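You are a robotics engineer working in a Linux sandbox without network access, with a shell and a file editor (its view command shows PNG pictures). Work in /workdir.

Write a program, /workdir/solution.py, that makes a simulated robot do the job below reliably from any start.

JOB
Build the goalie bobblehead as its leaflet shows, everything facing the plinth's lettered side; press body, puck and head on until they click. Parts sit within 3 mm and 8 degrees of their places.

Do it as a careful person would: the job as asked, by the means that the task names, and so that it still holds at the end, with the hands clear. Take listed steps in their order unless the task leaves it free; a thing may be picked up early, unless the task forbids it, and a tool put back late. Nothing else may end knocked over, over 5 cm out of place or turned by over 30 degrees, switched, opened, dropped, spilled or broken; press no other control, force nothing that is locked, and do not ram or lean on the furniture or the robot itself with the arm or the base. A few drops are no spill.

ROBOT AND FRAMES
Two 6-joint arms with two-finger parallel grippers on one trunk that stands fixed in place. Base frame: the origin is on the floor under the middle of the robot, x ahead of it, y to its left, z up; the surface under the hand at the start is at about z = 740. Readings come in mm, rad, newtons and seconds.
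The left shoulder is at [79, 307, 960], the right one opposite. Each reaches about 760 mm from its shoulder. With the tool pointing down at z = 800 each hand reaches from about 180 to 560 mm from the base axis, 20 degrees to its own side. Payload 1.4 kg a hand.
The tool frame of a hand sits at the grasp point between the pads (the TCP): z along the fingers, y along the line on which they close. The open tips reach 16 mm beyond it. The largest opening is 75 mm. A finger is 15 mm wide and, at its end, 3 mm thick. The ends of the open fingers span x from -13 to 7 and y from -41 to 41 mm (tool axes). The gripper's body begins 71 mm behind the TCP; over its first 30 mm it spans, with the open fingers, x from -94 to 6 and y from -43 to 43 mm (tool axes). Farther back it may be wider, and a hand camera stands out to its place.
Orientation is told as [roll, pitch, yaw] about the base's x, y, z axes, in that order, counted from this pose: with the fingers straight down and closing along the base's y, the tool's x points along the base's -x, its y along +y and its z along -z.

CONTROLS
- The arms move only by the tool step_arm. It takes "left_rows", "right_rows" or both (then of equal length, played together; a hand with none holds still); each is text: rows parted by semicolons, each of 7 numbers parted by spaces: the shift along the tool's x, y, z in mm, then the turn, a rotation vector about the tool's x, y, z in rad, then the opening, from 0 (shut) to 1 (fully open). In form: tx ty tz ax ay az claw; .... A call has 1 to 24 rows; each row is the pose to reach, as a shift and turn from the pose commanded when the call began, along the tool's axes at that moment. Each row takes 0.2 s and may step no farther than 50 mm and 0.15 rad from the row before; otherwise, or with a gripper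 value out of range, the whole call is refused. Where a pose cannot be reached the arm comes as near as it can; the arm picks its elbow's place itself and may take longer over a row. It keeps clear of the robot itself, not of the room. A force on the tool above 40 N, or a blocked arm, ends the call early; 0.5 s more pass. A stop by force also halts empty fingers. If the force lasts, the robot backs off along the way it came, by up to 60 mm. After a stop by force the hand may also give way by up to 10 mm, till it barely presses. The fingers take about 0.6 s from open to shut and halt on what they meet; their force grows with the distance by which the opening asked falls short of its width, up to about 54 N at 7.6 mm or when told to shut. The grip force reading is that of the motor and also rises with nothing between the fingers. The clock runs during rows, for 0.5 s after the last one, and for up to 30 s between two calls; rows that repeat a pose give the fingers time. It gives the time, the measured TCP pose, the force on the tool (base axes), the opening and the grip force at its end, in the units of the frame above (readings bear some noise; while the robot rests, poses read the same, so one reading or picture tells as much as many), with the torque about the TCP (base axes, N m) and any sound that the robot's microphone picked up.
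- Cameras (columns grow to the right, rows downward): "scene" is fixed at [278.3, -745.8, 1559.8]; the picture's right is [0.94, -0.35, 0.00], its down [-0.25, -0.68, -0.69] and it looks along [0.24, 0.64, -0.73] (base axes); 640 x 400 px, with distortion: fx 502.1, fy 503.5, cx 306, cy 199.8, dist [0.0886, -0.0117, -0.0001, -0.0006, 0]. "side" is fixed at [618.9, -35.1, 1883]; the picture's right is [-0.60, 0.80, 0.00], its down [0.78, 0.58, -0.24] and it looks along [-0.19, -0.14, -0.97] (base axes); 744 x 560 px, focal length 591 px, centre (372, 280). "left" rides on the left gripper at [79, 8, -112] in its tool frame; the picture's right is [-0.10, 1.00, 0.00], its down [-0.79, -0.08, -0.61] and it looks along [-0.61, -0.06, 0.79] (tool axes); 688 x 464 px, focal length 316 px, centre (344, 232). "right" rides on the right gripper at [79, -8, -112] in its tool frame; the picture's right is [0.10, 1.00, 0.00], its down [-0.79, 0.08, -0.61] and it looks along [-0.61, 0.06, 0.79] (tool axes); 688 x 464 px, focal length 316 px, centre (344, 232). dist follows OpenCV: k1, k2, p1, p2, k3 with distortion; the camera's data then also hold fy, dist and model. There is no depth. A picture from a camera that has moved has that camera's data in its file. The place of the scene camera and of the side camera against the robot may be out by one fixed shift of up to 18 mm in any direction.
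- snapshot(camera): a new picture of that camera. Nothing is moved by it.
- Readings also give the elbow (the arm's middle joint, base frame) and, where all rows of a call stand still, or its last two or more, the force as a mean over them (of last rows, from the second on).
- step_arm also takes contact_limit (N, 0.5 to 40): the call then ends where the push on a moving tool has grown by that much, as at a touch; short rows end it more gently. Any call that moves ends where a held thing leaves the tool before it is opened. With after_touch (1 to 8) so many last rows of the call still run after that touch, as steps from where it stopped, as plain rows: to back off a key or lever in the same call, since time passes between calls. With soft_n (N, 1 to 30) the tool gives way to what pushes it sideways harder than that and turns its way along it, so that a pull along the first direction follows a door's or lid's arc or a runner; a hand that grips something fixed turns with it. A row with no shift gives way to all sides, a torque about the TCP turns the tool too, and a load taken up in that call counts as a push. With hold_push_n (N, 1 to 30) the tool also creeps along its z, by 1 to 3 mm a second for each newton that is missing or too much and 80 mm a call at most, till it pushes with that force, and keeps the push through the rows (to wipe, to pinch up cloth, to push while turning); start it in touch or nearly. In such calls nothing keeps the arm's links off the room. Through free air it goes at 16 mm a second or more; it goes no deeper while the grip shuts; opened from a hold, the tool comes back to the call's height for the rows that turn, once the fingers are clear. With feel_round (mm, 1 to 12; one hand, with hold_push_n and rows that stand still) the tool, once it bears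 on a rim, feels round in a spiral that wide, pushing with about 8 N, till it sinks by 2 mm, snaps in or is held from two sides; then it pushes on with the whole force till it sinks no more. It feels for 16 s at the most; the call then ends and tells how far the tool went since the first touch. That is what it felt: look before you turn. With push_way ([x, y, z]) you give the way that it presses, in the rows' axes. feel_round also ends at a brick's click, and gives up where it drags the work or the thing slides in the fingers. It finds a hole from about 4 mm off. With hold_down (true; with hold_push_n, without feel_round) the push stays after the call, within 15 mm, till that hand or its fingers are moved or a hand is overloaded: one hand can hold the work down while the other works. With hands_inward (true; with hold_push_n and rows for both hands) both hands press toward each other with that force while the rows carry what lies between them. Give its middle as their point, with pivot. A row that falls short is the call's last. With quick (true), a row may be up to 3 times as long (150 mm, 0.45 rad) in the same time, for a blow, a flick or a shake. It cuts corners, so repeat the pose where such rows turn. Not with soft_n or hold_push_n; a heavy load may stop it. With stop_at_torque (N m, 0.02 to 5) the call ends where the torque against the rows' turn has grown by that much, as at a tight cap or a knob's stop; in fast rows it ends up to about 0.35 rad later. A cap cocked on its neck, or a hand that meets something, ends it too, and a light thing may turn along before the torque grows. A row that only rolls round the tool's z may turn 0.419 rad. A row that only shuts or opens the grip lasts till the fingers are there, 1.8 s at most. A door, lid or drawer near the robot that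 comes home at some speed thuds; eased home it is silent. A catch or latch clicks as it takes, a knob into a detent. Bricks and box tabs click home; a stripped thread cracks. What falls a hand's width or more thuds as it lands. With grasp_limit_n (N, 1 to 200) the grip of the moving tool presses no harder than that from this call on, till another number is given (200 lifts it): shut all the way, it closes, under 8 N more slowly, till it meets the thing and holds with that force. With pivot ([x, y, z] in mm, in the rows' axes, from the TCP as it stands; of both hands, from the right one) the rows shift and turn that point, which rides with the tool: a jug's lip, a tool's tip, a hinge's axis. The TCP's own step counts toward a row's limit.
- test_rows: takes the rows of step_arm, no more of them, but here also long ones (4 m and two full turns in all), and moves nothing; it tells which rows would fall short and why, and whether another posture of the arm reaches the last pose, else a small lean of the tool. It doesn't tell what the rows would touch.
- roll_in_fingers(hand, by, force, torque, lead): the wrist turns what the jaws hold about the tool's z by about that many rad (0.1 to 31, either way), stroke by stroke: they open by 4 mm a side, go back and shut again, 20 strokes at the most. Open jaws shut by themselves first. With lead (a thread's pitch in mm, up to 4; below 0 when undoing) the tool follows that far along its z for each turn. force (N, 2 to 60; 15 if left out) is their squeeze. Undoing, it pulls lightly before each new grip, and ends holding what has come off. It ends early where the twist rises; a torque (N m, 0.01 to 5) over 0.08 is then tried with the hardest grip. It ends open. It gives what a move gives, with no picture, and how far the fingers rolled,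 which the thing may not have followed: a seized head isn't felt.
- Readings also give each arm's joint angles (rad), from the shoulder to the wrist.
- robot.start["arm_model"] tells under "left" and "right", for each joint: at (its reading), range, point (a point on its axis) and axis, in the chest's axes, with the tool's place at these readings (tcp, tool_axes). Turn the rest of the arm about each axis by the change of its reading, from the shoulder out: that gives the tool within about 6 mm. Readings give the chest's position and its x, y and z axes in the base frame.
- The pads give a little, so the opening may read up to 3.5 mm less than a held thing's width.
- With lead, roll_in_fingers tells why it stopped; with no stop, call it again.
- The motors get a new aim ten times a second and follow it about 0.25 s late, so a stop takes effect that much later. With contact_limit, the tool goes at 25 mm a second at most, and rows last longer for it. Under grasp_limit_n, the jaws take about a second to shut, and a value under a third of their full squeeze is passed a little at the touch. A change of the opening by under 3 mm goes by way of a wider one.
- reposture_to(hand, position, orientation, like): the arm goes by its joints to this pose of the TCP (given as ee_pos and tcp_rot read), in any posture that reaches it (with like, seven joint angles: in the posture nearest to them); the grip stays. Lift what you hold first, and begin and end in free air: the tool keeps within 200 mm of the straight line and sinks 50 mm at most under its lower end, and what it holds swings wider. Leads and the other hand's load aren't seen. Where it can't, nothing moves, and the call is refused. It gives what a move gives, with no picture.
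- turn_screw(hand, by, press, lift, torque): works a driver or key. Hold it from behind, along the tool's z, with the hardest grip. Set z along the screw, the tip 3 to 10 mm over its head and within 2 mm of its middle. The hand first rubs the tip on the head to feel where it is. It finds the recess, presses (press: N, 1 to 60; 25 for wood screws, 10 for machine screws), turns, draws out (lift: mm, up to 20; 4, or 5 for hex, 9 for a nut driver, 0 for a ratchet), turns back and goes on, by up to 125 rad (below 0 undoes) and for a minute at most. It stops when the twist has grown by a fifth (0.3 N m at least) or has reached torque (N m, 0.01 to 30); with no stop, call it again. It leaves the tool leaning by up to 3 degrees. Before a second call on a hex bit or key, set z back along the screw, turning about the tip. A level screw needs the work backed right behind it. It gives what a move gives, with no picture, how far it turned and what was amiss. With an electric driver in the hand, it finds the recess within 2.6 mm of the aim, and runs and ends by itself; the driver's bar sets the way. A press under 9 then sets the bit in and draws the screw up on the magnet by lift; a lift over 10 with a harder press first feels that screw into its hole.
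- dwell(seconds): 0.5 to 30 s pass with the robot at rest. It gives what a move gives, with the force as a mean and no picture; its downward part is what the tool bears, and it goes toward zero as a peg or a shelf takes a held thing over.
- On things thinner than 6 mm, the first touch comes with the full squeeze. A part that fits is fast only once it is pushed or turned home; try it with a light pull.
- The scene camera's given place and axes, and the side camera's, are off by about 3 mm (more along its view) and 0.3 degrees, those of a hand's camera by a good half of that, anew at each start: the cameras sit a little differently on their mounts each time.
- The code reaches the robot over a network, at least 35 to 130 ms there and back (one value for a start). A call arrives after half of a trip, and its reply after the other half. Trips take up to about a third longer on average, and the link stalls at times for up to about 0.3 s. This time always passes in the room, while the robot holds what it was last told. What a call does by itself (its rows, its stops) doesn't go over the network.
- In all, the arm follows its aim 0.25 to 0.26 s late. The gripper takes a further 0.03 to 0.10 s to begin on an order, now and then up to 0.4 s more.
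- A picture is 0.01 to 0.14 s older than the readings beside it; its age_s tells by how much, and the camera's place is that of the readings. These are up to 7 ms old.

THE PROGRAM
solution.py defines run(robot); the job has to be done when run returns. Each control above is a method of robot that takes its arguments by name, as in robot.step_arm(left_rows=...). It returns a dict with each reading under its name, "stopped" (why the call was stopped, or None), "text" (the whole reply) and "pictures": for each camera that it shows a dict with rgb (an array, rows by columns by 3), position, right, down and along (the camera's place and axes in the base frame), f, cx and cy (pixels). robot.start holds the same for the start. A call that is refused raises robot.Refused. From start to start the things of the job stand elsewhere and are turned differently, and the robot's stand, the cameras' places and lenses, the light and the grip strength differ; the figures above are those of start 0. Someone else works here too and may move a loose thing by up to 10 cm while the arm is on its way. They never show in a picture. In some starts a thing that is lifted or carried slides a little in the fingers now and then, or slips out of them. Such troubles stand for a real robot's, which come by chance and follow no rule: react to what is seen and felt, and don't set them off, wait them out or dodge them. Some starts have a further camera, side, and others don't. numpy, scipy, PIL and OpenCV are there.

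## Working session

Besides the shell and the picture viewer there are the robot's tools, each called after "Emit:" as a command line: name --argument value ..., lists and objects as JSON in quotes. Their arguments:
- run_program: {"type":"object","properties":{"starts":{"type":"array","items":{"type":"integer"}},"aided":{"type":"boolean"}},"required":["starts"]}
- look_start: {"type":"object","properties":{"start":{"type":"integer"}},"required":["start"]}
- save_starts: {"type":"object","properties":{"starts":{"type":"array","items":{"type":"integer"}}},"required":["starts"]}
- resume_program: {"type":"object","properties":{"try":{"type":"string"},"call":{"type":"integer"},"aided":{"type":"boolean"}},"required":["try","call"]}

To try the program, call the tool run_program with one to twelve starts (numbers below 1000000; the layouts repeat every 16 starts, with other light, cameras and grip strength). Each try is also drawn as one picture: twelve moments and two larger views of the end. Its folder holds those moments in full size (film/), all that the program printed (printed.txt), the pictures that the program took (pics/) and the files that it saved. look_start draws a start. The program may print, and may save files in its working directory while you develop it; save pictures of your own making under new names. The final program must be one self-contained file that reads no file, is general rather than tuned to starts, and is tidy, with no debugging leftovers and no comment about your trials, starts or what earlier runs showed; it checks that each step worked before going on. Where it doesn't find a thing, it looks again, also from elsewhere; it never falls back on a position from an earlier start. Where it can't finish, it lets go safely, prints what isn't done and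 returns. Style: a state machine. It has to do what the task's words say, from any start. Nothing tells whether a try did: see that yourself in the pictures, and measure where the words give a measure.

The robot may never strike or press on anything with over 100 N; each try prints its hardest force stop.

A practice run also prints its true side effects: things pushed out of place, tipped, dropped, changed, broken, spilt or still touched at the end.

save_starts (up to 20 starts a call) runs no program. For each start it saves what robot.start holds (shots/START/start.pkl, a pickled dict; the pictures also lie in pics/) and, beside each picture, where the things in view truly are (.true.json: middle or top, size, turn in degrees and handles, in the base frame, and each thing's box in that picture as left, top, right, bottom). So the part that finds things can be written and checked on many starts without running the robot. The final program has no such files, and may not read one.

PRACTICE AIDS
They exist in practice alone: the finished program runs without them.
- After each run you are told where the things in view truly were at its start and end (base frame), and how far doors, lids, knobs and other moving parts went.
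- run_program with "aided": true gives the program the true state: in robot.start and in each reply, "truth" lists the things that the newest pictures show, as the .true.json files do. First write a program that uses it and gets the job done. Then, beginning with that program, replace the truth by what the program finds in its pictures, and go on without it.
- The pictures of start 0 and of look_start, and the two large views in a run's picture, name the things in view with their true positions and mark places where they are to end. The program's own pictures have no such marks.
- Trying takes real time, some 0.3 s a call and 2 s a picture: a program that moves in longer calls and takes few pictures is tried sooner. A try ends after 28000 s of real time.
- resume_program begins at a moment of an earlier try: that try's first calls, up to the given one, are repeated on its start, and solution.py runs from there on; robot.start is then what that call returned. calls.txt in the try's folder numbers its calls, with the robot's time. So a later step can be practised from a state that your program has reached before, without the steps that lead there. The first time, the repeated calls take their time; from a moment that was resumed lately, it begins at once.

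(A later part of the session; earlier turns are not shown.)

View /tmp/m1.png

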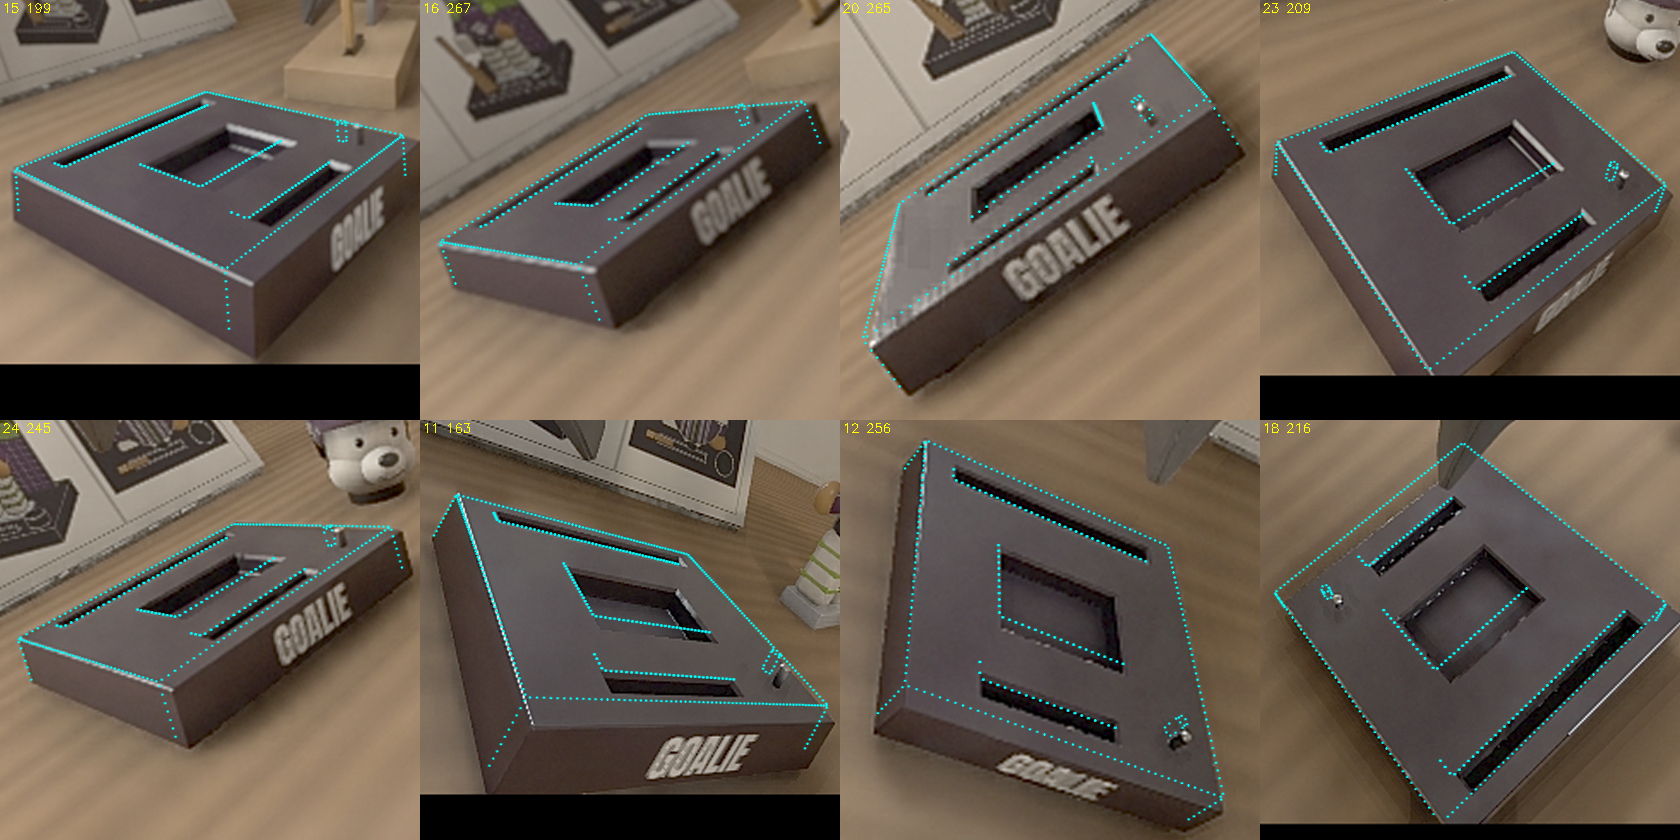

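```bash
cd /workdir; ls; ls src dev runs; wc -l src/* dev/*; cat src/a_geo.py
```

```text
dev
pics
runs
shots
solution.py
src
start0
dev:
an1.py
an2.py
an3.py
an4.py
an5.py
base.py
fit_body.py
fit_head.py
fitdev.py
geo.py
grip.py
lib.py
models.py
mont.py
motion0.py
par.py
util.py
x1.py

runs:
002_start7
003_start7
004_start7
005_start4
006_start14
006_start9
007_start21
007_start23
007_start30

src:
a_geo.py
c_vision.py
e_kin.py
  200 src/a_geo.py
  133 src/c_vision.py
   90 src/e_kin.py
   12 dev/an1.py
   24 dev/an2.py
   14 dev/an3.py
   14 dev/an4.py
   22 dev/an5.py
   85 dev/base.py
   10 dev/fit_body.py
   10 dev/fit_head.py
   67 dev/fitdev.py
  129 dev/geo.py
   32 dev/grip.py
   67 dev/lib.py
   25 dev/models.py
   17 dev/mont.py
   58 dev/motion0.py
   38 dev/par.py
   21 dev/util.py
   43 dev/x1.py
 1111 total
"""Builds the goalie bobblehead: backdrop, body, stick, puck and head, in the leaflet's order.

The hand cameras fit solid models of the parts to their pictures. A Kalman filter joins these
fits with the arms' readings, so it knows the parts, the grips and the arms' own errors together.
A state machine plans a grip for each part, steers it over its seat by sight and presses it home.
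Lengths are in mm, angles in rad. A part's x runs to its viewer's right, y to its back, z up.
"""
import copy
import itertools
from collections import namedtuple

import cv2
import numpy as np
from scipy.spatial.transform import Rotation

TABLE = 740.0
UP = np.array([0.0, 0.0, 1.0])


class Trouble(Exception):
    """A step did not work."""


# ---------------------------------------------------------------- poses

def unit(v):
    return v / np.maximum(np.linalg.norm(v, axis=-1, keepdims=True), 1e-12)


def shift(x=0.0, y=0.0, z=0.0):
    x, y, z = np.broadcast_arrays(x, y, z)
    T = np.tile(np.eye(4), x.shape + (1, 1))
    T[..., :3, 3] = np.stack([x, y, z], -1)
    return T


def turn(axis, angle):
    i, j = {'x': (1, 2), 'y': (2, 0), 'z': (0, 1)}[axis]
    T = np.tile(np.eye(4), np.shape(angle) + (1, 1))
    T[..., i, i] = T[..., j, j] = np.cos(angle)
    T[..., j, i] = np.sin(angle)
    T[..., i, j] = -np.sin(angle)
    return T


def pose(position, rotation):
    T = shift(*position)
    T[:3, :3] = Rotation.from_matrix(rotation).as_matrix()
    return T


def inv(T):
    return np.linalg.inv(T)


def apply(T, points):
    return np.asarray(points, float) @ np.swapaxes(T[..., :3, :3], -1, -2) + (
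        T[:3, 3] if T.ndim == 2 else T[..., None, :3, 3])


def twist(v):
    return pose(v[:3], Rotation.from_rotvec(v[3:]).as_matrix())


def untwist(T):
    return np.r_[T[:3, 3], Rotation.from_matrix(T[:3, :3]).as_rotvec()]


def adjoint(T):
    """Turns a small motion told in the frame T into the same motion told in T's parent frame."""
    R = T[:3, :3]
    return np.block([[R, np.cross(T[:3, 3], R.T).T], [np.zeros((3, 3)), R]])


def heading(T):
    return np.arctan2(T[..., 1, 0], T[..., 0, 0])


def wrap(angle):
    return (angle + np.pi) % (2 * np.pi) - np.pi


def stand(x, y, yaw):
    return shift(x, y, TABLE) @ turn('z', yaw)


FINGERS_DOWN = turn('y', np.pi)

# ---------------------------------------------------------------- solids

PURPLE, GREEN, WHITE, BLACK, GREY, ORANGE, WOOD, GLOSS, HOLE, STEEL = range(10)
Solid = namedtuple('Solid', 'round paint centre half axes')


def ball(paint, centre, radii):
    return [Solid(3, paint, centre, np.ones(3) * radii, np.eye(3))]


def box(paint, centre, half, lean=0.0):
    return [Solid(0, paint, centre, half, turn('y', lean)[:3, :3])]


def rod(paint, a, b, radius):
    a, b = np.array(a, float), np.array(b, float)
    z = unit(b - a)
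    x = unit(np.cross([0.31, 0.73, 0.11], z))
    half = (radius, radius, np.linalg.norm(b - a) / 2)
    return [Solid(2, paint, (a + b) / 2, half, np.c_[x, np.cross(z, x), z])]


class Shape:
    """A union of boxes, cylinders and ellipsoids, which are round along 0, 2 or 3 of their axes."""

    def __init__(self, solids):
        self.round, self.paint, self.centre, self.half, self.axes = map(np.array, zip(*solids))
        self.scale = self.axes * self.half[:, None, :]
        self.unscale = inv(self.scale)
        self.radius = np.where(self.round == 3, self.half.max(1), np.linalg.norm(self.half, axis=1))
        extent = np.abs(self.scale).sum(2)
        self.low, self.high = (self.centre - extent).min(0), (self.centre + extent).max(0)
        self.middle = (self.low + self.high) / 2

    def cast(self, eye, rays):
        """Each ray's nearest hit: how far along the ray (inf for none), which solid, which face."""
        depth = np.full(len(rays), np.inf)
        solid, face = np.full(len(rays), -1), np.zeros(len(rays), int)
        to = self.centre - eye
        near = (to @ unit(rays).T) ** 2 > ((to ** 2).sum(1) - self.radius ** 2)[:, None]
        for i in np.flatnonzero(near.any(1)):
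            k, m = np.flatnonzero(near[i]), self.round[i]
            o, d = self.unscale[i] @ -to[i], rays[k] @ self.unscale[i].T
            enter, leave = np.full(len(k), -np.inf), np.full(len(k), np.inf)
            side = np.zeros(len(k), int)
            with np.errstate(divide='ignore', invalid='ignore'):
                if m:
                    a, b = (d[:, :m] ** 2).sum(1), d[:, :m] @ o[:m]
                    root = np.sqrt(b * b - a * (o[:m] @ o[:m] - 1))
                    enter, leave = (-b - root) / a, (-b + root) / a
                for j in range(m, 3):
                    t = (-1 - o[j]) / d[:, j], (1 - o[j]) / d[:, j]
                    side[np.minimum(*t) > enter] = j + 1
                    enter, leave = np.maximum(enter, np.minimum(*t)), np.minimum(leave, np.maximum(*t))
                hit = (enter <= leave) & (enter > 0) & (enter < depth[k])
            depth[k[hit]], solid[k[hit]], face[k[hit]] = enter[hit], i, side[hit]
        return depth, solid, face

    def rims(self, eye, step):
        """Points about `step` apart on each solid's rim as the eye sees it: places, tangents, solids."""
        pieces, axis = [], np.eye(3)

        def line(i, middle, half):
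            n = int(2 * np.linalg.norm(half * self.half[i]) / step)
            t = (2 * np.arange(n)[:, None] + 1 - n) / max(n, 1)
            pieces.append((middle + t * half, np.tile(half, (n, 1)), np.full(n, i)))

        def ring(i, middle, x, y):
            n = max(6, int(np.pi * np.linalg.norm(np.array([x, y]) * self.half[i], axis=1).sum() / step))
            t = np.arange(n)[:, None] * 2 * np.pi / n
            pieces.append((middle + x * np.cos(t) + y * np.sin(t), y * np.cos(t) - x * np.sin(t), np.full(n, i)))

        for i, m in enumerate(self.round):
            o = self.unscale[i] @ (eye - self.centre[i])
            if m == 0:
                o[2] *= self.paint[i] != HOLE    # a slot's far rim is chamfered and shows no clear edge
                for j, a, b in itertools.product(range(3), (-1, 1), (-1, 1)):
                    if a * o[j - 1] > 1 or b * o[j - 2] > 1:
                        line(i, a * axis[j - 1] + b * axis[j - 2], axis[j])
                continue
            o[m:] = 0
            square = max(o @ o, 1.0)
            x = np.sqrt(1 - 1 / square) * unit(np.cross(o, UP if m == 2 else [0.3, 0.5, 0.8]))
            if m == 3:
                ring(i, o / square, x, np.cross(unit(o), x))
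                continue
            for side in (-1, 1):
                ring(i, side * UP, axis[0], axis[1])
                line(i, o / square + side * x, UP)
        place, tangent, solid = map(np.concatenate, zip(*pieces))
        scale = self.scale[solid]
        return (self.centre[solid] + np.einsum('nij,nj->ni', scale, place),
                unit(np.einsum('nij,nj->ni', scale, tangent)), solid)

    def distance(self, points, radii=0.0):
        """Signed gap between spheres and the surface; far off, their gap to the bounding box."""
        gap = np.linalg.norm(np.maximum(np.maximum(self.low - points, points - self.high), 0), axis=-1)
        near = gap - radii < 35
        p, least = points[near], np.inf
        for m, centre, half, axes in zip(self.round, self.centre, self.half, self.axes) if len(p) else ():
            v = (p - centre) @ axes + 1e-9
            if m == 3:
                k = np.linalg.norm(v / half, axis=1)
                d = k * (k - 1) / np.linalg.norm(v / half ** 2, axis=1)
            else:
                v = np.c_[np.hypot(v[:, 0], v[:, 1]), np.abs(v[:, 2])] - half[1:] if m else np.abs(v) - half
                d = np.linalg.norm(np.maximum(v, 0), axis=1) + np.minimum(v.max(1), 0)
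            least = np.minimum(least, d)
        gap[near] = least
        return gap - radii
```

```bash
cd /workdir; cat src/c_vision.py; cat src/e_kin.py
```

```text
# ---------------------------------------------------------------- pictures

FINGER_HULLS = np.array([
    [(7, 0, 16), (7, 3, 16), (-2, 0, 16), (-14, 0, 1), (-55, 1, -35), (7, 26, -48), (3, 27, -70), (3, 1, -70)],
    [(-55, 1, -35), (-94, 1, -44), (-94, 1, -70), (3, 1, -70), (3, 27, -70), (3, 27, -58), (3, 1, -58), (-55, 20, -50)]])
PALM_HULL = np.array(list(itertools.product((6, -94), (-46, 46), (-56, -120))))


def sample(image, uv):
    uv = np.asarray(uv, np.float32)
    return cv2.remap(image, uv[..., 0], uv[..., 1], cv2.INTER_LINEAR, borderMode=cv2.BORDER_REPLICATE)


def contrast(a, b):
    """The step between two colours, with a change of hue counting threefold, and that per brightness."""
    mean, step = (a + b) / 2, b - a
    along = (step * unit(mean + 5)).sum(-1)
    size = np.sqrt(np.maximum(9 * (step ** 2).sum(-1) - 8 * along ** 2, 0))
    return size, size / (mean.mean(-1) + 12)


def tint_and_light(rgb):
    log = np.log(rgb + 3)
    return np.stack([log[..., 0] - log[..., 1], log[..., 2] - log[..., 1], log.mean(-1)], -1)


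class View:
    """A picture, its colours measured against the table's, and where the hand is not in the way."""

    def __init__(self, picture, table_tint=None):
        self.rgb = picture['rgb'].astype(np.float32)
        self.f, self.centre = picture['f'], np.array([picture['cx'], picture['cy']]) - 0.5
        self.clear = np.ones(self.rgb.shape[:2], np.float32)
        colour = tint_and_light(cv2.GaussianBlur(self.rgb, (0, 0), 0.8))
        tint = colour[::4, ::4, :2].reshape(-1, 2)
        self.tint, spread = ((0.42, -0.45), 0.25) if table_tint is None else (table_tint, 0.1)
        for spread in (spread, 0.12, 0.08):
            weight = np.exp(-0.5 * ((tint - self.tint) ** 2).sum(1) / spread ** 2)
            self.tint = (weight @ tint + 300 * np.array(self.tint)) / (weight.sum() + 300)
        colour[..., :2] -= self.tint
        wood = np.exp(-0.5 * (colour[::8, ::8, :2] ** 2).sum(-1) / 0.08 ** 2) + 1e-4
        light = cv2.GaussianBlur(wood * colour[::8, ::8, 2], (0, 0), 8) / cv2.GaussianBlur(wood, (0, 0), 8)
        colour[..., 2] -= cv2.resize(light, self.size)
        self.colour = colour

    @property
    def size(self):
        return self.rgb.shape[1::-1]

    def project(self, points):
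        return points[..., :2] / np.maximum(points[..., 2:], 1) * self.f + self.centre

    def rays(self, uv):
        return np.c_[(uv - self.centre) / self.f, np.ones(len(uv))]

    def shows(self, uv):
        inside = ((uv >= 2) & (uv < np.array(self.size) - 3)).all(-1)
        x, y = (uv * inside[..., None]).round().astype(int).T
        return inside & (self.clear[y, x].T > 0.5)

    def hide_hand(self, mount, opening):
        fingers = [(hull + [0, opening / 2, 0]) * [1, side, 1] for hull in FINGER_HULLS for side in (-1, 1)]
        for hull in [PALM_HULL, *fingers]:
            corners = self.project(apply(inv(mount), hull)).round().astype(np.int32)
            cv2.fillConvexPoly(self.clear, cv2.convexHull(corners), 0)
        self.clear = cv2.erode(self.clear, np.ones((5, 5), np.uint8))

    def window(self, middle, half, zoom):
        """The square round a pixel, made smaller by the factor zoom."""
        part, n = copy.copy(self), int(half / zoom) + 1
        part.f, part.centre = self.f / zoom, (self.centre - middle) / zoom + n
        to_part = np.c_[np.eye(2) / zoom, n - middle / zoom]
        for name, blur, border in (('rgb', 0.45, 1), ('colour', 0.3, 1), ('clear', 0.01, 0)):
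            image = cv2.GaussianBlur(getattr(self, name), (0, 0), blur * zoom)
            setattr(part, name, cv2.warpAffine(image, to_part, (2 * n + 1, 2 * n + 1), borderMode=border))
        return part


def cast(scene, rays):
    """Nearest hits of a camera's rays in a list of (shape, pose): depth, which shape, solid, face, paint."""
    depth, hits = np.full(len(rays), np.inf), np.full((4, len(rays)), -1)
    for i, (shape, T) in enumerate(scene):
        d, solid, face = shape.cast(-T[:3, 3] @ T[:3, :3], rays @ T[:3, :3])
        k = d < depth
        depth[k], hits[:, k] = d[k], np.array([np.full(len(d), i), solid, face, shape.paint[solid]])[:, k]
    return depth, *hits


Outline = namedtuple('Outline', 'points uv normal paints')


def outline(view, scene, index, spacing=2.5):
    """The visible edges of one shape of a scene, with the paints on their two sides (-1: unknown)."""
    shape, T = scene[index]
    eye = inv(T)[:3, 3]
    points, tangent, solid = shape.rims(eye, spacing * np.linalg.norm(eye - shape.middle) / view.f)
    seen = apply(T, points)
    uv = view.project(seen)
    normal = unit(view.project(apply(T, points + 0.01 * tangent)) - uv)[:, ::-1] * [1, -1]
    mirrored = (shape.paint[solid] == GLOSS) & (points[:, 2] < 3)
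    k = np.flatnonzero(view.shows(uv) & (seen[:, 2] > 20) & ~mirrored)
    k = k[cast(scene, view.rays(uv[k]))[0] > seen[k, 2] - 0.4]
    sides = view.rays(np.r_[uv[k] - 0.7 * normal[k], uv[k] + 0.7 * normal[k]])
    _, owner, hit, face, paint = (a.reshape(2, -1) for a in cast(scene, sides))
    own = (owner == index) & (hit == solid[k])
    keep = own.any(0) & ((paint[0] != paint[1]) | (owner[0] != owner[1]) | (own.all(0) & (face[0] != face[1])))
    k = k[keep]
    return Outline(points[k], uv[k], normal[k], paint[:, keep].T)


def match(view, edges, sigma):
    """How far along its normal each edge lies in the picture, and how well it shows (0 to 1)."""
    t = np.arange(-int(2.5 * sigma) - 3, int(2.5 * sigma) + 3.1, 0.5)
    uv = edges.uv[:, None] + t[:, None] * edges.normal[:, None]
    rgb = sample(view.rgb, uv)
    strength, size = contrast(rgb[:, :-4], rgb[:, 4:])[1], contrast(rgb[:, :-4] ** 1.5, rgb[:, 4:] ** 1.5)[0]
    left, mid, right, t = size[:, :-2], size[:, 1:-1], size[:, 2:], t[3:-3]
    merit = ((mid >= left) & (mid > right)) * (strength / (strength + 0.25))[:, 1:-1]
    fits = [paint_fit(sample(view.colour, uv[:, part]), paint[:, None])
            for part, paint in ((slice(0, -6), edges.paints[:, 0]), (slice(6, None), edges.paints[:, 1]))]
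    merit = merit * (0.3 + 0.7 * fits[0]) * (0.3 + 0.7 * fits[1])
    best = np.arange(len(uv)), (merit * np.exp(-0.5 * (t / sigma) ** 2)).argmax(1)
    vertex = (left - right)[best] / (2 * (left - 2 * mid + right)[best] - 1e-6)
    return t[best[1]] + 0.5 * np.clip(vertex, -0.5, 0.5), merit[best]


def pixel_jacobian(view, T, points, normal):
    """How edge points move along their normals in the picture when their shape moves in its own axes."""
    seen = apply(T, points)
    pull = np.c_[normal, -(normal * seen[:, :2] / seen[:, 2:]).sum(1)] * view.f / seen[:, 2:] @ T[:3, :3]
    return np.c_[pull, np.cross(points, pull)]


# ---------------------------------------------------------------- the arms' build

def beads(a, b, first, last=None):
    """A row of overlapping spheres (x, y, z, radius) whose radius runs from first to last."""
    a, b = np.r_[a, first], np.r_[b, last or first]
    spheres, t = [b], 0.0
    while t < 1:
        spheres.append(a + t * (b - a))
        t += max(1.2 * spheres[-1][3], 3.0) / np.linalg.norm(b[:3] - a[:3])
    return np.array(spheres)


WIDEST = 75.0
FINGER = np.vstack([
    beads((5, 1.5, 14.5), (-7, 14, -58), 1.5, 13.5), beads((2, 1.5, 14.5), (-30, 14, -58), 1.5, 13.5),
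    beads((-8, 2.5, 3), (-55, 14, -58), 2.5, 13.5), beads((-1, 1.5, 14.5), (-52, 7, -35), 1.5, 6),
    beads((-52, 7, -38), (-86, 10, -52), 7, 8), beads((-7, 14, -58), (-81, 14, -58), 13.5)])
PALM = np.vstack(
    [beads((x, -30, -71), (x, 30, -71), 14) for x in (-7, -25, -44, -63, -81)]
    + [beads((-45, 0, -105), (-45, 0, -175), 33), beads((-15, 0, -125), (80, 0, -125), 9),
       beads((85, -8, -122), (85, 8, -122), 17)])


def hand_spheres(opening):
    finger = FINGER + [0, opening / 2, 0, 0]
    return np.vstack([finger, finger * [1, -1, 1, 1], PALM])


class Linkage:
    """An arm's kinematics. Joints: azimuth, shoulder, elbow, wrist pitch, wrist yaw, roll."""
    SHOULDER, UPPER, FORE, CRANK, WRIST, OFFSET, TOOL = 20.0, 264.0, 252.24, 0.24017, 74.0, 44.0, 166.3
    LOW = np.array([-2.0, -1.0, 0.1, -1.53, -1.35, -2.05])
    HIGH = np.array([2.0, 2.05, 2.85, 1.53, 1.35, 2.05])

    def __init__(self, base):
        self.base = np.array(base, float)

    def frames(self, q):
        """The frames of the six joints and of the tool."""
        q = np.moveaxis(np.asarray(q, float), -1, 0)
        chain = [shift(*self.base) @ turn('z', q[0]),
                 shift(x=self.SHOULDER) @ turn('y', q[1]),
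                 shift(z=self.UPPER) @ turn('y', q[2] - self.CRANK),
                 shift(z=self.FORE) @ turn('y', q[3] + self.CRANK),
                 shift(z=self.WRIST) @ turn('x', q[4]),
                 turn('z', q[5]),
                 shift(self.OFFSET, 0, self.TOOL)]
        return list(itertools.accumulate(chain, np.matmul))

    def forward(self, q):
        return self.frames(q)[-1]

    def jacobian(self, q):
        """The tool's motion, in its own axes, for a turn of each joint."""
        frames = self.frames(q)
        back = inv(frames[-1])
        return np.array([adjoint(back @ T)[:, 3 + axis] for T, axis in zip(frames, (2, 1, 1, 1, 0, 2))]).T

    def inverse(self, T):
        """Joints for tool poses, and how far they keep from their limits (negative: out of reach)."""
        wrist = (T @ [-self.OFFSET, 0, -self.TOOL, 1])[..., :3] - self.base
        azimuth = np.arctan2(wrist[..., 1], wrist[..., 0])
        R = turn('z', -azimuth) @ T
        pitch = np.arctan2(R[..., 0, 2], R[..., 2, 2]) % (2 * np.pi)
        out = np.hypot(wrist[..., 0], wrist[..., 1]) - self.SHOULDER - self.WRIST * np.sin(pitch)
        rise = wrist[..., 2] - self.WRIST * np.cos(pitch)
        cosine = (out ** 2 + rise ** 2 - self.UPPER ** 2 - self.FORE ** 2) / (2 * self.UPPER * self.FORE)
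        bend = np.arccos(np.clip(cosine, -1, 1))
        shoulder = np.arctan2(out, rise) - np.arctan2(self.FORE * np.sin(bend), self.UPPER + self.FORE * np.cos(bend))
        elbow = bend + self.CRANK
        q = np.stack([azimuth, shoulder, elbow, pitch - shoulder - elbow,
                      -np.arcsin(np.clip(R[..., 1, 2], -1, 1)), np.arctan2(R[..., 1, 0], R[..., 1, 1])], -1)
        return q, np.minimum(np.minimum(q - self.LOW, self.HIGH - q).min(-1), np.where(cosine < 1, bend - 0.15, -1))

    def spheres(self, q, opening):
        """Centres (postures x spheres x 3) and radii of spheres that fill the arm and hand."""
        frames = self.frames(q)
        parts = ((frames[1], beads((0, 0, 90), (0, 0, self.UPPER), 42)),
                 (frames[2], beads((0, 0, 40), (0, 0, self.FORE), 42)),
                 (frames[3], beads((-60, 0, 30), (-60, 0, self.WRIST), 35)),
                 (frames[6], hand_spheres(opening)))
        return (np.concatenate([apply(T, s[:, :3]) for T, s in parts], -2),
                np.concatenate([s[:, 3] for _, s in parts]))


def read_pose(reply, side):
    roll, pitch, yaw = reply[side + '_tcp_rot']
    return shift(*reply[side + '_ee_pos']) @ turn('z', yaw) @ turn('y', pitch) @ turn('x', roll) @ FINGERS_DOWN
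```

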